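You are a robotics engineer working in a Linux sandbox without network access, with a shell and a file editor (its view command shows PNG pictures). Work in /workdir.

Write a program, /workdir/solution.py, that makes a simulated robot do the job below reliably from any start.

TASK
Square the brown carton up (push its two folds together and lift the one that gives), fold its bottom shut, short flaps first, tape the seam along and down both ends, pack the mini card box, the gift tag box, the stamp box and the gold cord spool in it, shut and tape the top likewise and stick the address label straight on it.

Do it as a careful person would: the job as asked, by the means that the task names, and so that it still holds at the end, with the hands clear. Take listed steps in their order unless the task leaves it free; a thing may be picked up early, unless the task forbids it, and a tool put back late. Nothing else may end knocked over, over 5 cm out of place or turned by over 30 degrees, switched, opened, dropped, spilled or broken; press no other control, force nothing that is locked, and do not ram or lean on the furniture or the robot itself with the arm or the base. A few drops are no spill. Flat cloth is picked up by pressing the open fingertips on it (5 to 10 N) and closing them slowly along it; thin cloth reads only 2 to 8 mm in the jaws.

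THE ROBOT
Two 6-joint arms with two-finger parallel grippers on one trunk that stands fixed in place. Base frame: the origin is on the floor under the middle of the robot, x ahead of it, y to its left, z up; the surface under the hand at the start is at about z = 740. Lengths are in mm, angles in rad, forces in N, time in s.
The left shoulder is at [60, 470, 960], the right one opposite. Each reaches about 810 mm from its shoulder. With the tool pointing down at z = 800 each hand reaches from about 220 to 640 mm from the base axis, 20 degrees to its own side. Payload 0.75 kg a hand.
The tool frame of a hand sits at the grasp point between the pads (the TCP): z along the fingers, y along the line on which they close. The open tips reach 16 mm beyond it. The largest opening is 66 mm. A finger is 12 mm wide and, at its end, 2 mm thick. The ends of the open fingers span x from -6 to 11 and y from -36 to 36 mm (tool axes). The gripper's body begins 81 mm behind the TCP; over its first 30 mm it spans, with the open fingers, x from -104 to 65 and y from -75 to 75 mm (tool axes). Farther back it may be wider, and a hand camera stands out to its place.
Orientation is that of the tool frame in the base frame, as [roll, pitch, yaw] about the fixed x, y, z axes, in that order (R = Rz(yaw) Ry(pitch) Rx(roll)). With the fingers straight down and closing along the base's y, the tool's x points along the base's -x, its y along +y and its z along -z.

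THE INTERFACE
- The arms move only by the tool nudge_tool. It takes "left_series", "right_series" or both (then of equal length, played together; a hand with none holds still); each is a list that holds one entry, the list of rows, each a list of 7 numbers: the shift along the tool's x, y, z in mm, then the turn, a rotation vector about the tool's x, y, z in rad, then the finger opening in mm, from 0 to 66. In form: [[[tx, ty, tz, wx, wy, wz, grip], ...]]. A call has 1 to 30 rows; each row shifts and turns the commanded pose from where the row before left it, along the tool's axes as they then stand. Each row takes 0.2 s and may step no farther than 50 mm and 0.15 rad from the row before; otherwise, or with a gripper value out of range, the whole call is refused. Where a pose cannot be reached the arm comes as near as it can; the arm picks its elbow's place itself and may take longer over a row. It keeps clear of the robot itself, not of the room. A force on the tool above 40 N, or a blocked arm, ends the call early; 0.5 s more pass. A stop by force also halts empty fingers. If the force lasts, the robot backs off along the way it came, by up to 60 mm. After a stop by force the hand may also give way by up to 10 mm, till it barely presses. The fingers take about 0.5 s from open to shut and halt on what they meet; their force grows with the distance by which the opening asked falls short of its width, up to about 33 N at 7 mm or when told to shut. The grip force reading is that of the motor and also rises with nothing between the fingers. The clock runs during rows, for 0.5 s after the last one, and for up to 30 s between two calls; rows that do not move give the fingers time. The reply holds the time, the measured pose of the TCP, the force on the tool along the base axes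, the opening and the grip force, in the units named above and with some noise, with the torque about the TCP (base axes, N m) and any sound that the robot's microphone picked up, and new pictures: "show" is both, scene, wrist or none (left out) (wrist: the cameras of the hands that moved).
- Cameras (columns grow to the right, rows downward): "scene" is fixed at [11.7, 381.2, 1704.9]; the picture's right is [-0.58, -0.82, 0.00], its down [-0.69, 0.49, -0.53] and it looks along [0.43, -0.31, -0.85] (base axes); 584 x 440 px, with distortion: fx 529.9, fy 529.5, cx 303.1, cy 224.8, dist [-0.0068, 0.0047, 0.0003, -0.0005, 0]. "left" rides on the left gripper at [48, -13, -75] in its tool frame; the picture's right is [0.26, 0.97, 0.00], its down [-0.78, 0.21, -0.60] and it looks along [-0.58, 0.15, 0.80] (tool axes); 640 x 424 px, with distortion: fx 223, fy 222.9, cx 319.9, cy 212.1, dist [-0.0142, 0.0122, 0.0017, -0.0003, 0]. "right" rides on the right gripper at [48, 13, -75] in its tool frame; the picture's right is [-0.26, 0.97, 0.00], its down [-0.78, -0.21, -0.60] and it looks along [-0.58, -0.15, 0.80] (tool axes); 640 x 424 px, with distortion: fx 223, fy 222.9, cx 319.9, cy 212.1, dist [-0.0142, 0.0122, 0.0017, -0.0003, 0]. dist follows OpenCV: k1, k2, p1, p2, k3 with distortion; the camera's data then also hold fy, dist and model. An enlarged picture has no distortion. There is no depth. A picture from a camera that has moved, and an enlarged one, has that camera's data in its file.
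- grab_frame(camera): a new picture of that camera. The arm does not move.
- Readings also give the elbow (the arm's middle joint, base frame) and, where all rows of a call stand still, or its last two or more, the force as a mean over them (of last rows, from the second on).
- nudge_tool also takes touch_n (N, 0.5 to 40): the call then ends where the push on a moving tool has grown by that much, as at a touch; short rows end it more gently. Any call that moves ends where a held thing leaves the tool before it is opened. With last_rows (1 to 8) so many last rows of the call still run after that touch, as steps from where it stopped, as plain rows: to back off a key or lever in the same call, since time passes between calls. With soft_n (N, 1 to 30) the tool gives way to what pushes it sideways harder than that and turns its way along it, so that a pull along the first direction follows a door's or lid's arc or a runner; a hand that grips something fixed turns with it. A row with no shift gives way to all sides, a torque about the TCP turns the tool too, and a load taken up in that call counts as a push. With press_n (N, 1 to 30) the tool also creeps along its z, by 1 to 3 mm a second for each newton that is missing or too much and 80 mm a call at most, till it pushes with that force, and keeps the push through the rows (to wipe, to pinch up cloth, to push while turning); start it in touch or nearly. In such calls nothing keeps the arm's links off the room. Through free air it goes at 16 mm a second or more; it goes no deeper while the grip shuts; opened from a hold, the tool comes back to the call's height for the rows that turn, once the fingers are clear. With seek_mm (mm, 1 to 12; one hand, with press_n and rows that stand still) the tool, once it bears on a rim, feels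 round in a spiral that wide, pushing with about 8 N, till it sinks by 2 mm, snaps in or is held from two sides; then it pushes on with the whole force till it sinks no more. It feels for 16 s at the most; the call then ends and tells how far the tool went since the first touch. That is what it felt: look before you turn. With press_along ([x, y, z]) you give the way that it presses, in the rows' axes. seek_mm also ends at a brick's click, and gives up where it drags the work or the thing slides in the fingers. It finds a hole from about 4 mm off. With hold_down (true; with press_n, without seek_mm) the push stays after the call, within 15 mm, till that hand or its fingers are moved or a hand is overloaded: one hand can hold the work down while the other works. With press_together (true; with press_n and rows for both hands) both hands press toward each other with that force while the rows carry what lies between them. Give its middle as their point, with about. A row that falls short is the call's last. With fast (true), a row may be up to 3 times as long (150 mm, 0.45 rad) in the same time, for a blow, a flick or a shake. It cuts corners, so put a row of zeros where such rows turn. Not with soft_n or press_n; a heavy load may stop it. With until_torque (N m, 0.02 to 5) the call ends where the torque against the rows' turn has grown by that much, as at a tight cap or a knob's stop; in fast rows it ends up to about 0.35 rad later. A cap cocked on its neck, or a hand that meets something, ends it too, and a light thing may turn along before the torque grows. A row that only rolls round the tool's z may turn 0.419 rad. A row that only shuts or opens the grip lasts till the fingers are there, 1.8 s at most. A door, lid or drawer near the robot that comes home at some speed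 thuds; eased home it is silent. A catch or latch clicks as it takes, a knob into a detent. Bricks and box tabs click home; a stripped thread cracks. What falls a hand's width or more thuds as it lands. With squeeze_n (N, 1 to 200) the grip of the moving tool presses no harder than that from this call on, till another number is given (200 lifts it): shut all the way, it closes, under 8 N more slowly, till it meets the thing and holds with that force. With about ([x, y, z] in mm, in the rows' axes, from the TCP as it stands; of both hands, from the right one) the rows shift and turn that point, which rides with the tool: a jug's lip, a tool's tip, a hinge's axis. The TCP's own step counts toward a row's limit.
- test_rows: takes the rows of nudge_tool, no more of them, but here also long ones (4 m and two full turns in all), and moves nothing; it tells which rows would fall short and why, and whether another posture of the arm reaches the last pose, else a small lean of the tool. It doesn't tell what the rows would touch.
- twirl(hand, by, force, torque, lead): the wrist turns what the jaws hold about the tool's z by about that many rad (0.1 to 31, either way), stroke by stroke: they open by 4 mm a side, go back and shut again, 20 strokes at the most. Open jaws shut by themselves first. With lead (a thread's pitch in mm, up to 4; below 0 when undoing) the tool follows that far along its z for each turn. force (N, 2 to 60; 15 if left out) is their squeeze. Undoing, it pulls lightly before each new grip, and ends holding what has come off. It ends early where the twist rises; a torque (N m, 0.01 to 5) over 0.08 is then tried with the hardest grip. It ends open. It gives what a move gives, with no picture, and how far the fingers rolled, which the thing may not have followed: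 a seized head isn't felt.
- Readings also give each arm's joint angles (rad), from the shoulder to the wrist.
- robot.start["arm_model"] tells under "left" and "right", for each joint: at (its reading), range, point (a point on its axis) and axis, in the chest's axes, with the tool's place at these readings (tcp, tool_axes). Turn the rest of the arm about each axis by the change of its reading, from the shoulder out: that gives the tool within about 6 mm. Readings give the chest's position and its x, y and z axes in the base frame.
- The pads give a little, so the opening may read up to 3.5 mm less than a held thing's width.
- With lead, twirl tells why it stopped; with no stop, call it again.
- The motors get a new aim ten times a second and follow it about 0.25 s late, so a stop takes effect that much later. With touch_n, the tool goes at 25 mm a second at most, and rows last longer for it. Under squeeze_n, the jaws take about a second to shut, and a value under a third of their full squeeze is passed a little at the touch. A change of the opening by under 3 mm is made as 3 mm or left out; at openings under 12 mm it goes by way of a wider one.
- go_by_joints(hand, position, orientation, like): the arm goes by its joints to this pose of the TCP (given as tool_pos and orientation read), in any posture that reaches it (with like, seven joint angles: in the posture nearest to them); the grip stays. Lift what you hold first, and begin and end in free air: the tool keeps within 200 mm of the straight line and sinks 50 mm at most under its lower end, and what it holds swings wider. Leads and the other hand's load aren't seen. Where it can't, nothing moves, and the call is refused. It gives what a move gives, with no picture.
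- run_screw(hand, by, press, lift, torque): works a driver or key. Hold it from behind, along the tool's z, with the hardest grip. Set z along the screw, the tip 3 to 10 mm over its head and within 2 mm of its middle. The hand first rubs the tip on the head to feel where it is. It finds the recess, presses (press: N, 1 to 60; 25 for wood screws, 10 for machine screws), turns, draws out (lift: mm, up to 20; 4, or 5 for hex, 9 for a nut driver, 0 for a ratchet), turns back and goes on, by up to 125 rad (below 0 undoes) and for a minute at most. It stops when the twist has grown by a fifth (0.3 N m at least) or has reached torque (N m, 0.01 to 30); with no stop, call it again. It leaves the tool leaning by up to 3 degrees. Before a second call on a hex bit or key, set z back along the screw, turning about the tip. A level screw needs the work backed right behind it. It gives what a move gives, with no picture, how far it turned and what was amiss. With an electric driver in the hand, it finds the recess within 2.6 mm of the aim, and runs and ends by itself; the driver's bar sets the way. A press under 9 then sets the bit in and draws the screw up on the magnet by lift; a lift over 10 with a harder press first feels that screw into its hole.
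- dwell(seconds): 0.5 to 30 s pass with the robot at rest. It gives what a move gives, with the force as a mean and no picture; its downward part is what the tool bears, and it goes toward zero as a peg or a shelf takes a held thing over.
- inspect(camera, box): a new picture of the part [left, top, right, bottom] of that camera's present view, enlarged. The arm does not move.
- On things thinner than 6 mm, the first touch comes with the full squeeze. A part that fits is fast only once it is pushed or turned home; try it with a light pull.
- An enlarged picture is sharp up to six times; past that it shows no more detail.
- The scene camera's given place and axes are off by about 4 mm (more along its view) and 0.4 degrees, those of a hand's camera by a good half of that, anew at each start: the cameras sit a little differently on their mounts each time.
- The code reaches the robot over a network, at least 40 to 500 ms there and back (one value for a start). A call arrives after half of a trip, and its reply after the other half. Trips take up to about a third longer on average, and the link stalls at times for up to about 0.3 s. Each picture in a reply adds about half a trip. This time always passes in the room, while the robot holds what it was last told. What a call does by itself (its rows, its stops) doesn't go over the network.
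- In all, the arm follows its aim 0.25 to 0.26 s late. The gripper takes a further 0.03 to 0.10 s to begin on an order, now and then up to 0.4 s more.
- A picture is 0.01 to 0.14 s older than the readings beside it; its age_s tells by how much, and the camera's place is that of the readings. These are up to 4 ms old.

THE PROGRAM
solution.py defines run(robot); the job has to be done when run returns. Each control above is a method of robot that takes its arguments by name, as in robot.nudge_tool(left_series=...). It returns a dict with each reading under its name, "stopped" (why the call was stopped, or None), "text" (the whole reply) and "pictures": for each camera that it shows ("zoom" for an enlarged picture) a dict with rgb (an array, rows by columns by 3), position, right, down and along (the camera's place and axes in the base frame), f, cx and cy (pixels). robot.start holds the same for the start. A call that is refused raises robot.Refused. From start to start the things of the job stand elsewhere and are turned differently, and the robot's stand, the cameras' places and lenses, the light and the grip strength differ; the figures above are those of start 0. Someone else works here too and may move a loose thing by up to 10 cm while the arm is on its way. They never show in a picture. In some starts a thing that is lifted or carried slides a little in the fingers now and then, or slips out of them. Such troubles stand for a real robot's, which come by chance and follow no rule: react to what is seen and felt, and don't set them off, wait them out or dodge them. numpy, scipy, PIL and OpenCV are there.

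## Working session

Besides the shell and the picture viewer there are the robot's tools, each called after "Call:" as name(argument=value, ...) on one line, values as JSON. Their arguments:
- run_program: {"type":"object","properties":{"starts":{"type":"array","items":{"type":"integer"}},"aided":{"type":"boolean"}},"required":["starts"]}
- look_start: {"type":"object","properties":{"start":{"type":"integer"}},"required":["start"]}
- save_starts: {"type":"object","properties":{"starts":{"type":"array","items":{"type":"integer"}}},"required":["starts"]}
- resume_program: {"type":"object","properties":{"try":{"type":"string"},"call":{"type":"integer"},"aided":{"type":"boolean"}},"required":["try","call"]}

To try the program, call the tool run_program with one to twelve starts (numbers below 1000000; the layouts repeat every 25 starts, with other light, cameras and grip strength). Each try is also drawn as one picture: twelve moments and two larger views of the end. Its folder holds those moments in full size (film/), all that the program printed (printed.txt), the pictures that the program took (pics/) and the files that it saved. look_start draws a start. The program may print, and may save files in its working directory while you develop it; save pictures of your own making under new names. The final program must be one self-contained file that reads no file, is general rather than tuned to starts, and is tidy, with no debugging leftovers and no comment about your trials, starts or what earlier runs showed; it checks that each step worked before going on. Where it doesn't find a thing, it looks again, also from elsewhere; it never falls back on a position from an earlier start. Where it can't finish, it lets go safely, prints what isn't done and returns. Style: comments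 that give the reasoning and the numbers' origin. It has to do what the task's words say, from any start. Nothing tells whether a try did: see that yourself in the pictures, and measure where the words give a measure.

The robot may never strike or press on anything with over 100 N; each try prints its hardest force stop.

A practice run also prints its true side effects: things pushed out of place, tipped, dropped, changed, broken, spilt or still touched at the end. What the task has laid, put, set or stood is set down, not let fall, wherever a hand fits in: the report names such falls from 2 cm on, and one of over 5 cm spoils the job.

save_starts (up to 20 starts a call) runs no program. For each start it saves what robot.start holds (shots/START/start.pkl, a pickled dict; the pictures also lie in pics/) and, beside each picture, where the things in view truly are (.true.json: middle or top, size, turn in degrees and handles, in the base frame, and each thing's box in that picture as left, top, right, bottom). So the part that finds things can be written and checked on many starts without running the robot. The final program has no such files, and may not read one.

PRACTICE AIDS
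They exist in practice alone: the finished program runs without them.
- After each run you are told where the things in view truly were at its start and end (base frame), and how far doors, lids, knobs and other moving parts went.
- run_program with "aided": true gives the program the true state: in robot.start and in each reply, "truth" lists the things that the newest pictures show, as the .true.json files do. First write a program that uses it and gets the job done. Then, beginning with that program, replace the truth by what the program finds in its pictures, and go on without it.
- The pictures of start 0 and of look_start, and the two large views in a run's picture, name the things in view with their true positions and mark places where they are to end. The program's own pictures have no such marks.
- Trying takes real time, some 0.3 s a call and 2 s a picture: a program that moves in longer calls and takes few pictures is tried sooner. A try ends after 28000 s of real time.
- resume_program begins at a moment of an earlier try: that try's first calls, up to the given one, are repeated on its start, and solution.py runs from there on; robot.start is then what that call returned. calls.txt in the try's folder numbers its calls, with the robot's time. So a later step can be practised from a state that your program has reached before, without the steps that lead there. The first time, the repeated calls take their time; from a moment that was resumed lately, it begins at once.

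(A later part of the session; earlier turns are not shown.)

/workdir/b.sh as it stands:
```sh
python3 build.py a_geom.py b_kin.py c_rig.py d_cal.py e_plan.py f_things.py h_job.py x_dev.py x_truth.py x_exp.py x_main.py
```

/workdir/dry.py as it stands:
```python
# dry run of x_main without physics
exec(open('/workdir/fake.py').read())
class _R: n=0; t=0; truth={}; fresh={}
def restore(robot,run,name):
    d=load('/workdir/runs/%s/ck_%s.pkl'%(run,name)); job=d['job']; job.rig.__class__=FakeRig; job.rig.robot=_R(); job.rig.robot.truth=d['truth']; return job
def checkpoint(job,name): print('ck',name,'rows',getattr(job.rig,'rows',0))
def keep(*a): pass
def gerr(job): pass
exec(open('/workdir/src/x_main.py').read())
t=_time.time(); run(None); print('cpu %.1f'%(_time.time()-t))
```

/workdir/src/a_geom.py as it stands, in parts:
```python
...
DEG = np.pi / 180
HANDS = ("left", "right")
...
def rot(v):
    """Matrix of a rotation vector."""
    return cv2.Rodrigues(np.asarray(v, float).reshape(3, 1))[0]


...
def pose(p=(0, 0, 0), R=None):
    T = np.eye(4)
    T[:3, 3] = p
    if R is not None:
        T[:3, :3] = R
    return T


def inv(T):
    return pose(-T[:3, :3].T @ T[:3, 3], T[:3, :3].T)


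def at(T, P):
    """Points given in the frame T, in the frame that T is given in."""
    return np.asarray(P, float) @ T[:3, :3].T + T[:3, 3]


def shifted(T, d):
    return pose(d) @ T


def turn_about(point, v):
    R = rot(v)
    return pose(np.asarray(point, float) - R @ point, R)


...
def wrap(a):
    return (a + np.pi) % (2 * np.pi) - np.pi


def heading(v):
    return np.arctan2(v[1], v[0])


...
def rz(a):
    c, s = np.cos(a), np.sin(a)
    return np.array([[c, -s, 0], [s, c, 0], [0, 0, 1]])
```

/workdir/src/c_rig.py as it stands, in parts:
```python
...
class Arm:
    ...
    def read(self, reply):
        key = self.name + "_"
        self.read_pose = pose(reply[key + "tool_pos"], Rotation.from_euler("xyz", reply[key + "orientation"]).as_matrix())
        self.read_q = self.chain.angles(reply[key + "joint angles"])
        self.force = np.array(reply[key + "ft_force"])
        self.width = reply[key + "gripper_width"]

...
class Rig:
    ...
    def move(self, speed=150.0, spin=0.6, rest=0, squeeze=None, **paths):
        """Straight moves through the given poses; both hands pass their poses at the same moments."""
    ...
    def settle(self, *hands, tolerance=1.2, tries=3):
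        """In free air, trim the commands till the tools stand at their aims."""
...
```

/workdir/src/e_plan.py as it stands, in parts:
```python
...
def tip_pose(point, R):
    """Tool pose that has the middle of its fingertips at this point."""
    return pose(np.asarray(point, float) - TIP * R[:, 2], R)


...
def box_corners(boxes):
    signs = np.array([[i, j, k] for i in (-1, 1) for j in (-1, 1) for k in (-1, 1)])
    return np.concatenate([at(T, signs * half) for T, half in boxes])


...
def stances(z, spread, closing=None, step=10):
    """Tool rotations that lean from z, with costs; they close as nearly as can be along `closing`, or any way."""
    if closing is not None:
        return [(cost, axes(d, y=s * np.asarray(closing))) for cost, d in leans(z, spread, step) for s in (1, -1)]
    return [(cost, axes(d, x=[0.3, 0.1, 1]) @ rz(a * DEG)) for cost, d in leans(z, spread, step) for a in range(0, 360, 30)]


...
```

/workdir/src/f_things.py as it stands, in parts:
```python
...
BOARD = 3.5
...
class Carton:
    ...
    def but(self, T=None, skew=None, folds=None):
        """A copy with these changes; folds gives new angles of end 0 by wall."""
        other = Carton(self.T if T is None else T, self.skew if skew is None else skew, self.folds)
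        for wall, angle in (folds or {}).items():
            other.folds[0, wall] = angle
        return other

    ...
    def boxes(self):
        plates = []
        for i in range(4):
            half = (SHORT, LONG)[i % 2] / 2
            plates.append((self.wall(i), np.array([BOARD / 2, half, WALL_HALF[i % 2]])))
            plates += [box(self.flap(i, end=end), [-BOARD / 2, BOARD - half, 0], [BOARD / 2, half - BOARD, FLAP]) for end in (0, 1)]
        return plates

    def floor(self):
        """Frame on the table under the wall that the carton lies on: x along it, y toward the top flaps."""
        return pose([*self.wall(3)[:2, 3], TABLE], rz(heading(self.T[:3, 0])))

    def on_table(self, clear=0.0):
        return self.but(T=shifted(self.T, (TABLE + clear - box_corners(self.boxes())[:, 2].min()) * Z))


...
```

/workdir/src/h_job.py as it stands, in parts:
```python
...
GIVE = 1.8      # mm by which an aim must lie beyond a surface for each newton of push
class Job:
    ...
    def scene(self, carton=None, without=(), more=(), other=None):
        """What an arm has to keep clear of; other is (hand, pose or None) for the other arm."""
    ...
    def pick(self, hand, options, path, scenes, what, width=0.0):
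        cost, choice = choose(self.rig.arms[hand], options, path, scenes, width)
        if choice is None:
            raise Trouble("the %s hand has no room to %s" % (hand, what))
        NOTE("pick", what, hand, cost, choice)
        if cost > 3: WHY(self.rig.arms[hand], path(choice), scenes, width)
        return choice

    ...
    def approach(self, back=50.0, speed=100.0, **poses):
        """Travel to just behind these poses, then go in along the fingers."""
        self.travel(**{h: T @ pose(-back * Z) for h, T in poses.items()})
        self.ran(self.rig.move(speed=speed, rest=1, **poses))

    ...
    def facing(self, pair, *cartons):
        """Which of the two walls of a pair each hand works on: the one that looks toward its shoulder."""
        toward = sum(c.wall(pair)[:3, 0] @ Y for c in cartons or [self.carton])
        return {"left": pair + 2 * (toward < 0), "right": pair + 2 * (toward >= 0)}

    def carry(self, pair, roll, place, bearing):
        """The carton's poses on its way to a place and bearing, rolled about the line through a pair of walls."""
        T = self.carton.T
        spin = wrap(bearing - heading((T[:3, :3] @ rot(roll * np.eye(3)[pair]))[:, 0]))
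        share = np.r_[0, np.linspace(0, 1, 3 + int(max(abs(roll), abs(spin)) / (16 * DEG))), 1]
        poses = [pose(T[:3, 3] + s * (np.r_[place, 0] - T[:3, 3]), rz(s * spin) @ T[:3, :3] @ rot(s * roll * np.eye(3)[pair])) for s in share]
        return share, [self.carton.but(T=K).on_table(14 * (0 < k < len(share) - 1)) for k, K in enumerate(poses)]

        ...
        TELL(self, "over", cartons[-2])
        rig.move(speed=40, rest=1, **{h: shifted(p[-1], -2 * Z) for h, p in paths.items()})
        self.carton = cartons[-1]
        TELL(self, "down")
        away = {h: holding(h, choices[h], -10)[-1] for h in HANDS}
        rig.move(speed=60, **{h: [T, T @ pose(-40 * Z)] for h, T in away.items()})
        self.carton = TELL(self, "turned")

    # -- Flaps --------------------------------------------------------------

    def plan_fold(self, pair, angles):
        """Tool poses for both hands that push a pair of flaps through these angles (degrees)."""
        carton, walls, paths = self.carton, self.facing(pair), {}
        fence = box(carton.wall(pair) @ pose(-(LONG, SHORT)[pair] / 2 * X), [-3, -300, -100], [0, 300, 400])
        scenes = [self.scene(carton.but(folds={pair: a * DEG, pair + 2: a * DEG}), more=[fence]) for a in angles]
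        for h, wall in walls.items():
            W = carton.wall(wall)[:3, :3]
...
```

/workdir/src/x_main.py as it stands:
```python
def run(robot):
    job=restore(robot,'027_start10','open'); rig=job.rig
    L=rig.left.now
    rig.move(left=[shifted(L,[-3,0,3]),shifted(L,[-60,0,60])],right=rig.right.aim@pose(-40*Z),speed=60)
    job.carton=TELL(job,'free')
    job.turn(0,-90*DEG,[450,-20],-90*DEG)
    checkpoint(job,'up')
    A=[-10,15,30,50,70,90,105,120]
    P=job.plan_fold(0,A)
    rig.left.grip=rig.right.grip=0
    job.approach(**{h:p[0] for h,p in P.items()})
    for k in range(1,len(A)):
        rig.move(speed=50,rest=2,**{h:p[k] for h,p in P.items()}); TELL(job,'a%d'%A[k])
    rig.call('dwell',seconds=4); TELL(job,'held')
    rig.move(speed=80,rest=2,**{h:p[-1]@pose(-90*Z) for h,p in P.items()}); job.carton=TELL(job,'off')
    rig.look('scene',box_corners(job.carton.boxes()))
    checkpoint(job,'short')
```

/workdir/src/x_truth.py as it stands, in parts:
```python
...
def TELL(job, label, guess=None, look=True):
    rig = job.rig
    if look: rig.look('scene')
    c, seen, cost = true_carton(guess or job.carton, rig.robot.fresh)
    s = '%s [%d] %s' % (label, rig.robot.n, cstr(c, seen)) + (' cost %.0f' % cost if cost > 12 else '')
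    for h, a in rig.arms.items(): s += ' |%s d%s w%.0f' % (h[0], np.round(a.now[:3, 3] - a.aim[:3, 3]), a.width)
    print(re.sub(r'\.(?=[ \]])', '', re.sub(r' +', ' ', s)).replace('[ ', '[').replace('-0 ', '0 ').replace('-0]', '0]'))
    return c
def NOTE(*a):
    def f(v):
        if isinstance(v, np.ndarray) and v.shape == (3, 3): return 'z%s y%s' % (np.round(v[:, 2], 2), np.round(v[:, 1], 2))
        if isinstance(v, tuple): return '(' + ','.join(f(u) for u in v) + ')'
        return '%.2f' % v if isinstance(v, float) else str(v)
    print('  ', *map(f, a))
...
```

View /workdir/v/a.png

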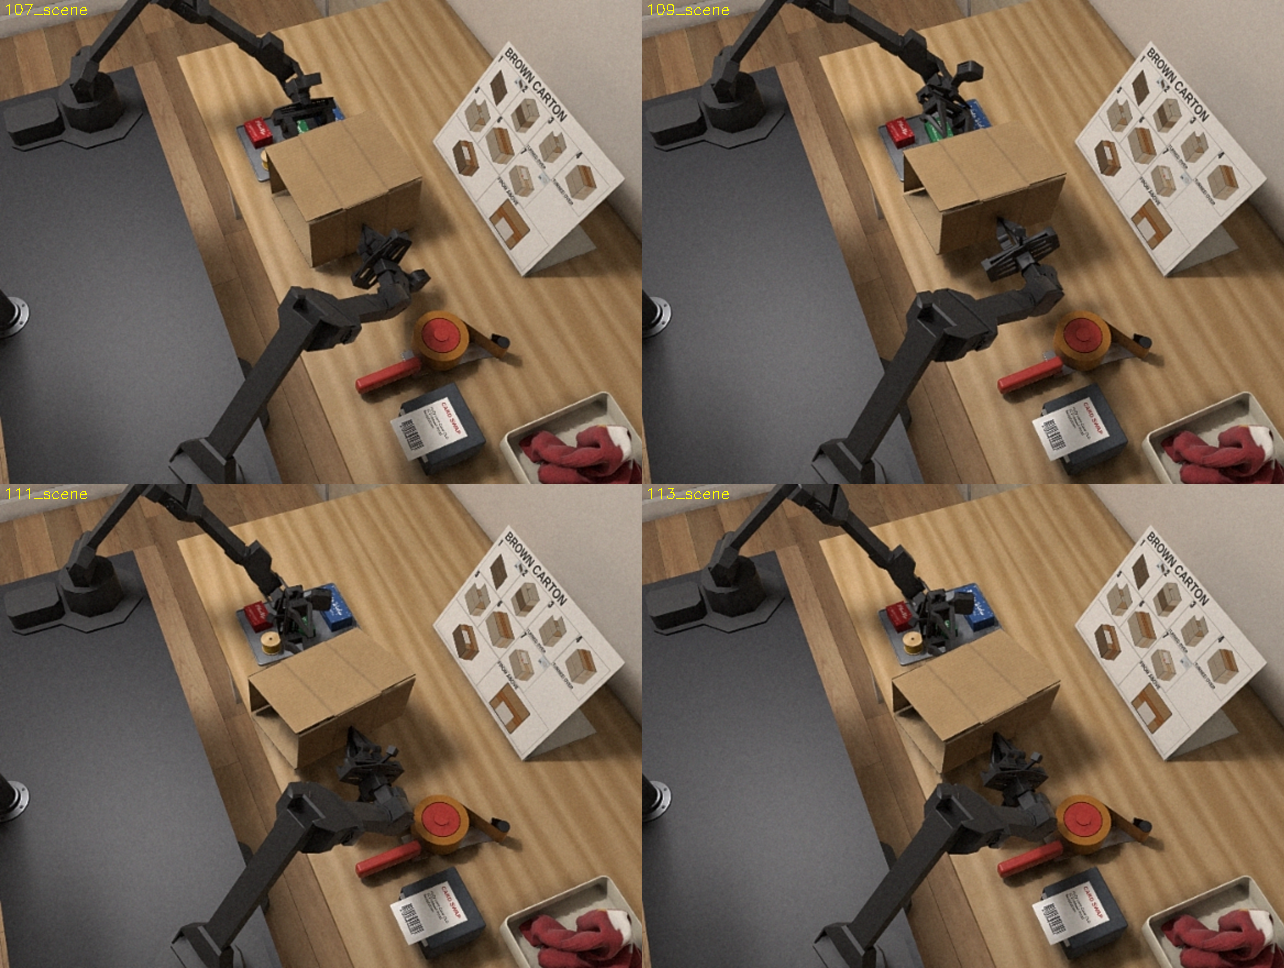

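```bash
cd /workdir
python3 - <<'E'
p='/workdir/src/h_job.py'; s=open(p).read()
a=s.index("    def carry("); b=s.index("    # -- Flaps")
s=s[:a]+'''    def carry(self, pair, spot, cartons):
        """Pinch two walls between the shut fingertips, at this spot (y and z of the carton), and take them along."""
        rig, walls = self.rig, self.facing(pair, *cartons)
        scenes = [self.scene(c) for c in cartons]
        spins = [wrap(heading(c.T[:3, 0]) - heading(cartons[0].T[:3, 0])) for c in cartons]

        def holding(hand, choice, depth=0.0):
            R, follow = choice
            point = [BOARD / 2 + 2 - depth, spot[0] * (1, -1)[walls[hand] // 2], spot[1]]
            return [tip_pose(at(c.wall(walls[hand]), point), rz(follow * spin) @ R) for c, spin in zip(cartons, spins)]

        choices = {}
        for h, wall in walls.items():
            options = []
            for follow in (1, 0.5, 0)[:1 + 2 * (abs(spins[-1]) > 0.2)]:
                inward = rz((1 - follow) * spins[-1] / 2) @ -cartons[0].wall(wall)[:3, 0]
                options += [(cost + 0.2 * (1 - follow), (R, follow)) for cost, R in stances(inward - 0.35 * Z, 45, step=15)]
            choices[h] = self.pick(h, options, lambda c: holding(h, c), scenes, "take hold of the carton")
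            rig.arms[h].grip = 0
        self.approach(back=40, **{h: holding(h, c, -10)[0] for h, c in choices.items()})
        rig.settle(*HANDS, tries=1)
        paths = {h: holding(h, c, 6 * GIVE) for h, c in choices.items()}
        rig.move(speed=30, rest=1, **{h: p[0] for h, p in paths.items()})
        TELL(self, "squeezed")
        for k in range(1, len(cartons), 3):
            rig.move(speed=80, **{h: p[k:k + 3] for h, p in paths.items()})
            TELL(self, "  plan %s" % np.round(cartons[min(k + 2, len(cartons) - 1)].T[2, :3] / DEG), cartons[min(k + 2, len(cartons) - 1)])
        rig.move(speed=40, rest=1, **{h: shifted(p[-1], -2 * Z) for h, p in paths.items()})
        self.carton = cartons[-1]
        away = {h: holding(h, c, -10)[-1] for h, c in choices.items()}
        rig.move(speed=60, **{h: [T, T @ pose(-40 * Z)] for h, T in away.items()})
        self.carton = TELL(self, "turned")

    def roll(self, rising, reach, place, bearing):
        """A quarter turn about the long axis, after which the way `rising` (carton's frame) points up.

        Two fingertips make a free pivot. They hold the short walls `reach` mm off the middle of gravity, so the
        lifted carton tips by its own weight, till it hangs a little beyond the angle at which its lowest edge passes
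        under the pivot. That edge is then set on the table, and the carton is rolled over it.
        """
        carton = self.carton
        up = np.round(carton.T[2, :3])
        corners, middle = at(inv(carton.T), box_corners(carton.boxes())), at(inv(carton.T), carton.middle())
        edge = corners[np.argmin(corners @ (up + rising))]
        for hang in np.arange(40, 90) * DEG:
            pivot = middle + reach * (rising + up / np.tan(hang))
            if hang > np.arctan2((pivot - edge) @ rising, (pivot - edge) @ up) + 16 * DEG:
                break
        axis = np.cross(rising, up)
        spin = rz(wrap(bearing - heading(carton.T[:3, 0])))
        last = carton.but(T=pose([*place, 0], spin @ carton.T[:3, :3] @ rot(axis * np.pi / 2))).on_table()
        landing = [last.but(T=last.T @ turn_about(edge, axis * (a - np.pi / 2))) for a in np.linspace(hang - 6 * DEG, np.pi / 2, 4)]
        ahead = at(last.T, pivot) - at(landing[0].T, pivot)
        hanging = shifted(last.T @ turn_about(edge, axis * (hang - np.pi / 2)), -ahead * [0.8, 0.8, 0])
        lifting = []
        for s in np.linspace(0, 1, 7)[1:]:
            R = rz(s * heading(spin[:, 0])) @ carton.T[:3, :3] @ rot(axis * s * hang)
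            way = (1 - s) * at(carton.T, pivot) + s * at(hanging, pivot)
            lifting.append(carton.but(T=pose(way - R @ pivot, R)).on_table(14 * (s == 1)))
        NOTE("roll", pivot, hang / DEG)
        self.carry(0, pivot[1:], [carton] + lifting + landing)

    def slew(self, pair, place, bearing):
        """Turn and shift the standing carton, hung from above its middle."""
        T, spin = self.carton.T, wrap(bearing - heading(self.carton.T[:3, 0]))
        steps = [self.carton.but(T=pose(T[:3, 3] + s * np.r_[place - T[:2, 3], 0] + lift * Z, rz(s * spin) @ T[:3, :3]))
                 for s, lift in [(0, 0)] + [(s, 6) for s in np.linspace(0, 1, 6)] + [(1, 0)]]
        self.carry(pair, (0, 28 * np.sign(T[2, 2])), steps)

'''+s[b:]
open(p,'w').write(s)
p='/workdir/src/f_things.py'; s=open(p).read()
s=s.replace('''    def floor(self):''','''    def middle(self):
        """Middle of gravity."""
        plates = self.boxes()
        return np.average([T[:3, 3] for T, _ in plates], 0, [half.prod() for _, half in plates])

    def floor(self):''')
open(p,'w').write(s)
E
sed -i 's/    job.turn(0,-90\*DEG,\[450,-20\],-90\*DEG)/    job.roll(Z,32,[460,-20],-90*DEG)/' src/x_main.py; sh b.sh; python3 dry.py
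```

```text
   roll [-0.05  7.38 32.  ] 77.00
   pick take hold of the carton left 0.41 (z[ 0.05 -0.96 -0.28] y[ 0.66  0.25 -0.71],1)
   pick take hold of the carton right 0.25 (z[-0.05  0.93 -0.37] y[0.28 0.37 0.88],1)
ck up rows 117
   pick fold a flap left 1.41 (z[ 0.03 -0.6  -0.8 ] y[-0.84 -0.44  0.3 ],20,62,0)
   pick fold a flap right 1.23 (z[-0.03  0.6  -0.8 ] y[0.79 0.51 0.35],20,62,0)
ck short rows 227
cpu 3.1
```

```bash
cd /workdir && ls && ls src && wc -l src/*
```

```text
b.sh
build.py
calfit.py
calmod.py
design.py
dry.py
dv.py
fake.py
mont.py
off.py
pics
runs
sagfit.py
sagfit2.py
shots
solution.py
src
start0
t1.py
t2.py
v
a_geom.py
b_kin.py
c_rig.py
d_cal.py
e_plan.py
f_things.py
h_job.py
x_cal.py
x_dev.py
x_exp.py
x_main.py
x_sag.py
x_truth.py
  105 src/a_geom.py
   89 src/b_kin.py
  243 src/c_rig.py
  165 src/d_cal.py
  166 src/e_plan.py
   82 src/f_things.py
  213 src/h_job.py
   34 src/x_cal.py
   64 src/x_dev.py
    8 src/x_exp.py
   17 src/x_main.py
   32 src/x_sag.py
   63 src/x_truth.py
 1281 total
```

```bash
cd /workdir && cat src/a_geom.py src/b_kin.py src/c_rig.py
```

```text
import cv2
import numpy as np
from scipy import ndimage
from scipy.optimize import least_squares
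from scipy.spatial.distance import cdist
from scipy.spatial.transform import Rotation

# ---------------------------------------------------------------------------
# Geometry. A pose is a 4 x 4 matrix in the base frame; lengths are in mm.
# ---------------------------------------------------------------------------
X, Y, Z = np.eye(3)
DEG = np.pi / 180
HANDS = ("left", "right")


class Trouble(Exception):
    """A step that could not be done."""


def unit(v):
    v = np.asarray(v, float)
    return v / np.linalg.norm(v)


def rot(v):
    """Matrix of a rotation vector."""
    return cv2.Rodrigues(np.asarray(v, float).reshape(3, 1))[0]


def rotvec(R):
    return Rotation.from_matrix(R).as_rotvec()


def pose(p=(0, 0, 0), R=None):
    T = np.eye(4)
    T[:3, 3] = p
    if R is not None:
        T[:3, :3] = R
    return T


def inv(T):
    return pose(-T[:3, :3].T @ T[:3, 3], T[:3, :3].T)


def at(T, P):
    """Points given in the frame T, in the frame that T is given in."""
    return np.asarray(P, float) @ T[:3, :3].T + T[:3, 3]


def shifted(T, d):
    return pose(d) @ T


def turn_about(point, v):
    R = rot(v)
    return pose(np.asarray(point, float) - R @ point, R)


def axes(z, x=None, y=None):
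    """Rotation with this z axis and with x (or y) as near as can be to the given way."""
    z = unit(z)
    if x is not None:
        x = unit(np.asarray(x, float) - z * (z @ x))
        return np.column_stack([x, np.cross(z, x), z])
    y = unit(np.asarray(y, float) - z * (z @ y))
    return np.column_stack([np.cross(y, z), y, z])


def blend(A, B, s):
    R = A[:3, :3] @ rot(s * rotvec(A[:3, :3].T @ B[:3, :3]))
    return pose(A[:3, 3] + s * (B[:3, 3] - A[:3, 3]), R)


def gap(A, B):
    """Distance and angle between two poses."""
    return np.linalg.norm(A[:3, 3] - B[:3, 3]), np.linalg.norm(rotvec(A[:3, :3].T @ B[:3, :3]))


def wrap(a):
    return (a + np.pi) % (2 * np.pi) - np.pi


def heading(v):
    return np.arctan2(v[1], v[0])


def level(angle):
    return np.array([np.cos(angle), np.sin(angle), 0.0])


def rx(a):
    c, s = np.cos(a), np.sin(a)
    return np.array([[1, 0, 0], [0, c, -s], [0, s, c]])


def ry(a):
    c, s = np.cos(a), np.sin(a)
    return np.array([[c, 0, s], [0, 1, 0], [-s, 0, c]])


def rz(a):
    c, s = np.cos(a), np.sin(a)
    return np.array([[c, -s, 0], [s, c, 0], [0, 0, 1]])


class Chain:
    """One arm: waist, shoulder, elbow and a wrist whose three axes meet in a point.

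    Its angles are those of the readings without the unused third one; waist, forearm roll and
    tool roll are signed so that the same formulas serve both arms.
    """

    def __init__(self, model, chest):
        used = [0, 1, 3, 4, 5, 6]
        point = np.array(model["point"])[used] + chest
        self.side = 1 if point[0][1] > 0 else -1
        self.sign = np.array([-self.side, 1, 1, -self.side, 1, -self.side])
        self.limit = np.sort(np.array(model["range"])[used] * self.sign[:, None], axis=1)
        self.shoulder = point[1]
        upper = point[2] - point[1]
        self.upper = np.linalg.norm(upper)
        self.fore = np.linalg.norm(point[4] - point[2])
        self.hand = np.linalg.norm(np.array(model["tcp"]) + chest - point[4])
        q = self.angles(model["at"])
        self.crook = np.arctan2(upper @ level(q[0]), upper[2]) - q[1]

    def angles(self, reading):
        return np.array(reading)[[0, 1, 3, 4, 5, 6]] * self.sign

    def reading(self, q):
        return np.insert(q * self.sign, 2, 0.0).tolist()

    def links(self, q):
        """Elbow, wrist, the six joint axes and the tool's pose."""
        R0 = rz(q[0])
        elbow = self.shoulder + self.upper * (R0 @ ry(q[1] + self.crook)[:, 2])
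        R2 = R0 @ ry(q[1] + q[2])
        wrist = elbow + self.fore * R2[:, 2]
        R4 = R2 @ rz(q[3]) @ ry(q[4])
        R = R4 @ rz(q[5])
        joint_axes = np.array([Z, R0[:, 1], R0[:, 1], R2[:, 2], R4[:, 1], R[:, 2]])
        return elbow, wrist, joint_axes, pose(wrist + self.hand * R[:, 2], R)

    def forward(self, q):
        return self.links(q)[3]

    def jacobian(self, q):
        elbow, wrist, a, T = self.links(q)
        arms = T[:3, 3] - np.array([self.shoulder, self.shoulder, elbow, wrist, wrist, wrist])
        return np.vstack([np.cross(a, arms).T, a.T])

    def inverse(self, T, near=None, flip=None):
        """Angles for a tool pose (elbow up); a pose out of reach gives the stretched arm.

        Of the two wrist postures it takes the one nearer to `near`, or the one named by `flip`.
        """
        w = T[:3, 3] - self.hand * T[:3, 2] - self.shoulder
        waist = np.arctan2(w[1], w[0])
        d = np.linalg.norm(w)
        bend = np.arccos(np.clip((d * d - self.upper ** 2 - self.fore ** 2) / (2 * self.upper * self.fore), -1, 1))
        lean = np.arctan2(np.hypot(w[0], w[1]), w[2]) - np.arctan2(
            self.fore * np.sin(bend), self.upper + self.fore * np.cos(bend))
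        M = (rz(waist) @ ry(lean + bend)).T @ T[:3, :3]
        found = []
        for s in ((1, -1) if flip is None else (-1,) if flip else (1,)):
            q = np.array([waist, lean - self.crook, bend + self.crook, np.arctan2(s * M[1, 2], s * M[0, 2]),
                          s * np.arccos(np.clip(M[2, 2], -1, 1)), np.arctan2(s * M[2, 1], -s * M[2, 0])])
            if near is not None:
                q[[3, 5]] = near[[3, 5]] + wrap(q[[3, 5]] - near[[3, 5]])
            found.append(q)
        return found[0] if near is None else min(found, key=lambda q: np.abs(q - near).sum())

    def weight(self, q, load=None):
        """Torque of gravity about each joint (N m); load is (kg, point in the tool frame)."""
        elbow, wrist, a, T = self.links(q)
        s = self.shoulder
        # Masses (kg) of an arm of this build, each with the last joint that carries it.
        parts = [(0.8, s + 0.7 * (elbow - s), 1), (0.8, elbow + 0.35 * (wrist - elbow), 2),
                 (0.3, elbow + 0.85 * (wrist - elbow), 3), (0.4, wrist + 45 * T[:3, 2], 4),
                 (0.7, wrist + 115 * T[:3, 2] - 10 * T[:3, 0], 5)]
        if load is not None:
            parts.append((load[0], at(T, load[1]), 5))
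        pivots = np.array([s, s, elbow, wrist, wrist, wrist])
        torque = np.zeros(6)
        for mass, centre, last in parts:
            d = centre - pivots[:last + 1]
            torque[:last + 1] += 9.81e-3 * mass * (d[:, 0] * a[:last + 1, 1] - d[:, 1] * a[:last + 1, 0])
        return torque

    def room(self, q):
        """How far (rad) the angles are from the nearest joint stop or from the stretched arm."""
        return min((q - self.limit[:, 0]).min(), (self.limit[:, 1] - q).min(), q[2] - self.crook - 0.05)


# ---------------------------------------------------------------------------
# Pictures and motion.
# ---------------------------------------------------------------------------
TABLE = 740.0
ROW_S = 0.2
OPEN = 66.0
# The soft joints yield to torque (rad per N m) and trail their command by their friction (rad).
JOINT_GIVE = np.array([0.13, 0.13, 0.12, 0.9, 0.7, 2.0]) * DEG
JOINT_DRAG = np.array([0.27, 0.6, 0.48, 0.12, 0.13, 0.28]) * DEG


def camera_pose(picture):
    u, _, vt = np.linalg.svd(np.column_stack([picture["right"], picture["down"], picture["along"]]))
    return pose(picture["position"], u @ vt)


class View:
    """A picture without distortion and the pose of its camera (x right, y down, z along)."""

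    def __init__(self, picture, T, name):
        self.T, self.name = T, name
        self.f, self.centre = float(picture["f"]), np.array([picture["cx"], picture["cy"]]) - 0.5   # counted from pixel middles
        self.rgb = np.ascontiguousarray(picture["rgb"])
        if picture.get("dist") is not None:
            K = np.array([[self.f, 0, self.centre[0]], [0, picture["fy"], self.centre[1]], [0, 0, 1]])
            even = K.copy()
            even[1, 1] = self.f
            maps = cv2.initUndistortRectifyMap(K, np.array(picture["dist"], float), None, even, self.rgb.shape[1::-1], cv2.CV_32FC1)
            self.rgb = cv2.remap(self.rgb, *maps, cv2.INTER_CUBIC, borderMode=cv2.BORDER_REPLICATE)
        self.size = np.array(self.rgb.shape[1::-1])

    @property
    def eye(self):
        return self.T[:3, 3]

    def project(self, P):
        Q = (np.asarray(P, float) - self.eye) @ self.T[:3, :3]
        return self.f * Q[..., :2] / np.maximum(Q[..., 2:], 1.0) + self.centre

    def rays(self, uv):
        xy = (np.asarray(uv, float) - self.centre) / self.f
        d = np.concatenate([xy, np.ones_like(xy[..., :1])], -1) @ self.T[:3, :3].T
        return d / np.linalg.norm(d, axis=-1, keepdims=True)

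    def hit(self, uv, height):
        """Where the rays of these pixels cross a level plane."""
        d = self.rays(uv)
        return self.eye + d * ((height - self.eye[2]) / np.minimum(d[..., 2:], -1e-3))

    def holds(self, uv, margin=2):
        return ((uv >= margin) & (uv <= self.size - 1 - margin)).all(-1)


def sample(image, uv):
    """Values of an image at pixel places of any array shape."""
    flat = np.clip(uv, -9, 9999).astype(np.float32).reshape(-1, 2)
    n = len(flat)
    grid = np.concatenate([flat, np.zeros((-n % 512, 2), np.float32)]).reshape(-1, 512, 2)
    values = cv2.remap(image, grid, None, cv2.INTER_LINEAR)
    return values.reshape(-1, *image.shape[2:])[:n].reshape(uv.shape[:-1] + image.shape[2:])


class Arm:
    """What is known of one arm. `aim` is where the tool should truly be, `command` what the robot holds."""

    def __init__(self, name, start):
        self.name = name
        self.chain = Chain(start["arm_model"][name], np.array(start["chest position"]))
        self.offset = np.zeros(6)       # true minus read joint angles, from the calibration
        self.mount = np.eye(4)          # the camera's true pose in its stated pose
        self.load = None                # mass (kg) and middle (tool frame) of what the hand holds
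        self.carried = None             # balls that cover it
        self.grip = OPEN
        self.read(start)
        self.resume()

    def read(self, reply):
        key = self.name + "_"
        self.read_pose = pose(reply[key + "tool_pos"], Rotation.from_euler("xyz", reply[key + "orientation"]).as_matrix())
        self.read_q = self.chain.angles(reply[key + "joint angles"])
        self.force = np.array(reply[key + "ft_force"])
        self.width = reply[key + "gripper_width"]

    def resume(self):
        """Go on from where the arm stands, as the robot does after a stop."""
        self.aim_q = self.q
        self.command = self.read_pose
        self.drag = np.zeros(6)
        self.bias = np.zeros(6)

    @property
    def q(self):
        return self.read_q + self.offset

    @property
    def now(self):
        return self.chain.forward(self.q)

    @property
    def aim(self):
        return self.chain.forward(self.aim_q)

    def order(self, q):
        """The pose to command so that the joints truly come to q, in spite of sag and friction."""
        self.drag = np.clip(self.drag + 4 * (q - self.aim_q), -JOINT_DRAG, JOINT_DRAG)
        self.bias = self.bias * np.exp(-np.abs(q - self.aim_q).max())
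        self.aim_q = q
        return self.chain.forward(q - self.offset - JOINT_GIVE * self.chain.weight(q, self.load) + self.drag + self.bias)

    def row(self, q):
        step = inv(self.command) @ self.order(q)
        shift, turn = step[:3, 3], rotvec(step[:3, :3])
        cut = min(1.0, 49.0 / (np.linalg.norm(shift) + 1e-9), 0.147 / (np.linalg.norm(turn) + 1e-9))
        shift, turn = np.round(shift * cut, 1), np.round(turn * cut, 3)
        self.command = self.command @ pose(shift, rot(turn))
        return shift.tolist() + turn.tolist() + [float(self.grip)]


class Rig:
    """The robot, moved and seen in true coordinates."""

    def __init__(self, robot):
        self.robot = robot
        self.arms = {h: Arm(h, robot.start) for h in HANDS}
        self.left, self.right = self.arms["left"], self.arms["right"]
        self.lenses = {c: {k: v for k, v in p.items() if k != "rgb"} | {"size": p["rgb"].shape[1::-1]}
                       for c, p in robot.start["pictures"].items()}
        self.scene_pose = camera_pose(self.lenses["scene"])
        for h, arm in self.arms.items():
            arm.camera = inv(arm.read_pose) @ camera_pose(self.lenses[h])

    def call(self, control, **arguments):
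        reply = getattr(self.robot, control)(**arguments)
        for h, arm in self.arms.items():
            if h + "_tool_pos" in reply:
                arm.read(reply)
        return reply

    def camera(self, name):
        if name == "scene":
            return self.scene_pose
        arm = self.arms[name]
        return arm.now @ arm.camera @ arm.mount

    def look(self, name, points=None, margin=1.15):
        """A picture; with points, enlarged (6 times at most) so that it just shows them."""
        T, lens = self.camera(name), self.lenses[name]
        if points is not None:
            Q = at(inv(T), points).reshape(-1, 3)
            uv = lens["f"] * Q[:, :2] / np.maximum(Q[:, 2:], 1.0) + [lens["cx"], lens["cy"]]
            size = np.array(lens["size"], float)
            low, high = np.clip(uv.min(0), 0, size), np.clip(uv.max(0), 0, size)
            half = size / 2 * np.clip(((high - low) / size).max() * margin, 1 / 6, 1)
            if half[0] < 0.45 * size[0]:
                middle = np.clip((low + high) / 2, half, size - half)
                box = np.round(np.r_[middle - half, middle + half]).astype(int).tolist()
                return View(self.call("inspect", camera=name, box=box)["pictures"]["zoom"], T, name)
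        return View(self.call("grab_frame", camera=name)["pictures"][name], T, name)

    def play(self, joints, **options):
        """Run the arms through these true joint angles, one row each. Tells whether all rows ran."""
        count = len(next(iter(joints.values())))
        for first in range(0, count, 30):
            series = {h + "_series": [[self.arms[h].row(q) for q in qs[first:first + 30]]] for h, qs in joints.items()}
            stopped = self.call("nudge_tool", **series, **options)["stopped"]
            if stopped:
                print("stopped:", stopped)
                for h in joints:
                    self.arms[h].resume()
                return False
        return True

    def move(self, speed=150.0, spin=0.6, rest=0, squeeze=None, **paths):
        """Straight moves through the given poses; both hands pass their poses at the same moments."""
        paths = {h: [self.arms[h].aim] + (list(p) if isinstance(p, list) else [p]) for h, p in paths.items()}
        legs = max(len(p) for p in paths.values())
        paths = {h: p + p[-1:] * (legs - len(p)) for h, p in paths.items()}
        steps = np.array([[gap(a, b) for a, b in zip(p, p[1:])] for p in paths.values()]).max(0)
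        clock = np.r_[0, np.cumsum(np.maximum((steps / [speed, spin]).max(1), 1e-3))]
        # Every corner of a long leg gets a row of its own; short legs are run through.
        marks = [0.0]
        for a, b in zip(clock, clock[1:]):
            if b - marks[-1] > 0.6 * ROW_S or b == clock[-1]:
                marks += np.linspace(marks[-1], b, int(np.ceil((b - marks[-1]) / ROW_S - 0.05)) + 1 or 2)[1:].tolist() or [b]
        joints = {}
        for h, path in paths.items():
            chain, q, joints[h] = self.arms[h].chain, self.arms[h].aim_q, []
            for t in marks[1:] + marks[-1:] * rest:
                k = min(np.searchsorted(clock, t - 1e-9) - 1, legs - 2)
                q = chain.inverse(blend(path[k], path[k + 1], (t - clock[k]) / (clock[k + 1] - clock[k])), q)
                joints[h].append(q)
        return self.play(joints, **({} if squeeze is None else {"squeeze_n": squeeze}))

    def rows_of(self, pace=0.45, **ways):
        """Postures, one a row, that take the arms through these true joint angles and end together."""
        joints = {}
        for h, way in ways.items():
            arm, joints[h] = self.arms[h], []
            for a, b in zip([arm.aim_q] + way, way):
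                poses = [arm.chain.forward(k) for k in np.linspace(a, b, 9)]
                far, turn = np.array([gap(*pair) for pair in zip(poses, poses[1:])]).max(0) * 8
                count = max(np.abs(b - a).max() / (2 * pace * ROW_S), far / (100 * pace), turn / (0.3 * pace))
                joints[h] += list(np.linspace(a, b, int(count) + 3)[1:])
        count = max(len(qs) for qs in joints.values()) + 1
        return {h: qs + qs[-1:] * (count - len(qs)) for h, qs in joints.items()}

    def jump(self, hand, q):
        """Let the robot plan the way to these true joint angles; this may change the wrist posture."""
        arm = self.arms[hand]
        arm.bias = np.zeros(6)
        T = arm.order(q)
        try:
            reply = self.call("go_by_joints", hand=hand, position=T[:3, 3].tolist(), like=arm.chain.reading(q - arm.offset),
                              orientation=Rotation.from_matrix(T[:3, :3]).as_euler("xyz").tolist())
        except self.robot.Refused as refusal:
            reply = {"stopped": str(refusal)}
        if reply["stopped"]:
            print("stopped:", reply["stopped"])
            arm.resume()
            return False
        arm.command = T
        arm.aim_q = arm.chain.inverse(arm.aim, arm.q)
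        return True

    def settle(self, *hands, tolerance=1.2, tries=3):
        """In free air, trim the commands till the tools stand at their aims."""
        for _ in range(tries):
            late = [self.arms[h] for h in hands if gap(self.arms[h].now, self.arms[h].aim) @ np.array([1, 100]) > tolerance + 0.5]
            if not late:
                return
            for arm in late:
                error = arm.aim_q - arm.q
                error[np.abs(error) < 0.0012] = 0
                arm.bias = arm.bias + 0.8 * error
                arm.drag = np.where(error == 0, arm.drag, np.sign(error) * JOINT_DRAG)
            self.play({arm.name: [arm.aim_q] * 3 for arm in late})

    def fingers(self, squeeze=None, rows=4, **widths):
        for h, width in widths.items():
            self.arms[h].grip = width
        self.play({h: [self.arms[h].aim_q] * rows for h in widths}, **({} if squeeze is None else {"squeeze_n": squeeze}))
```

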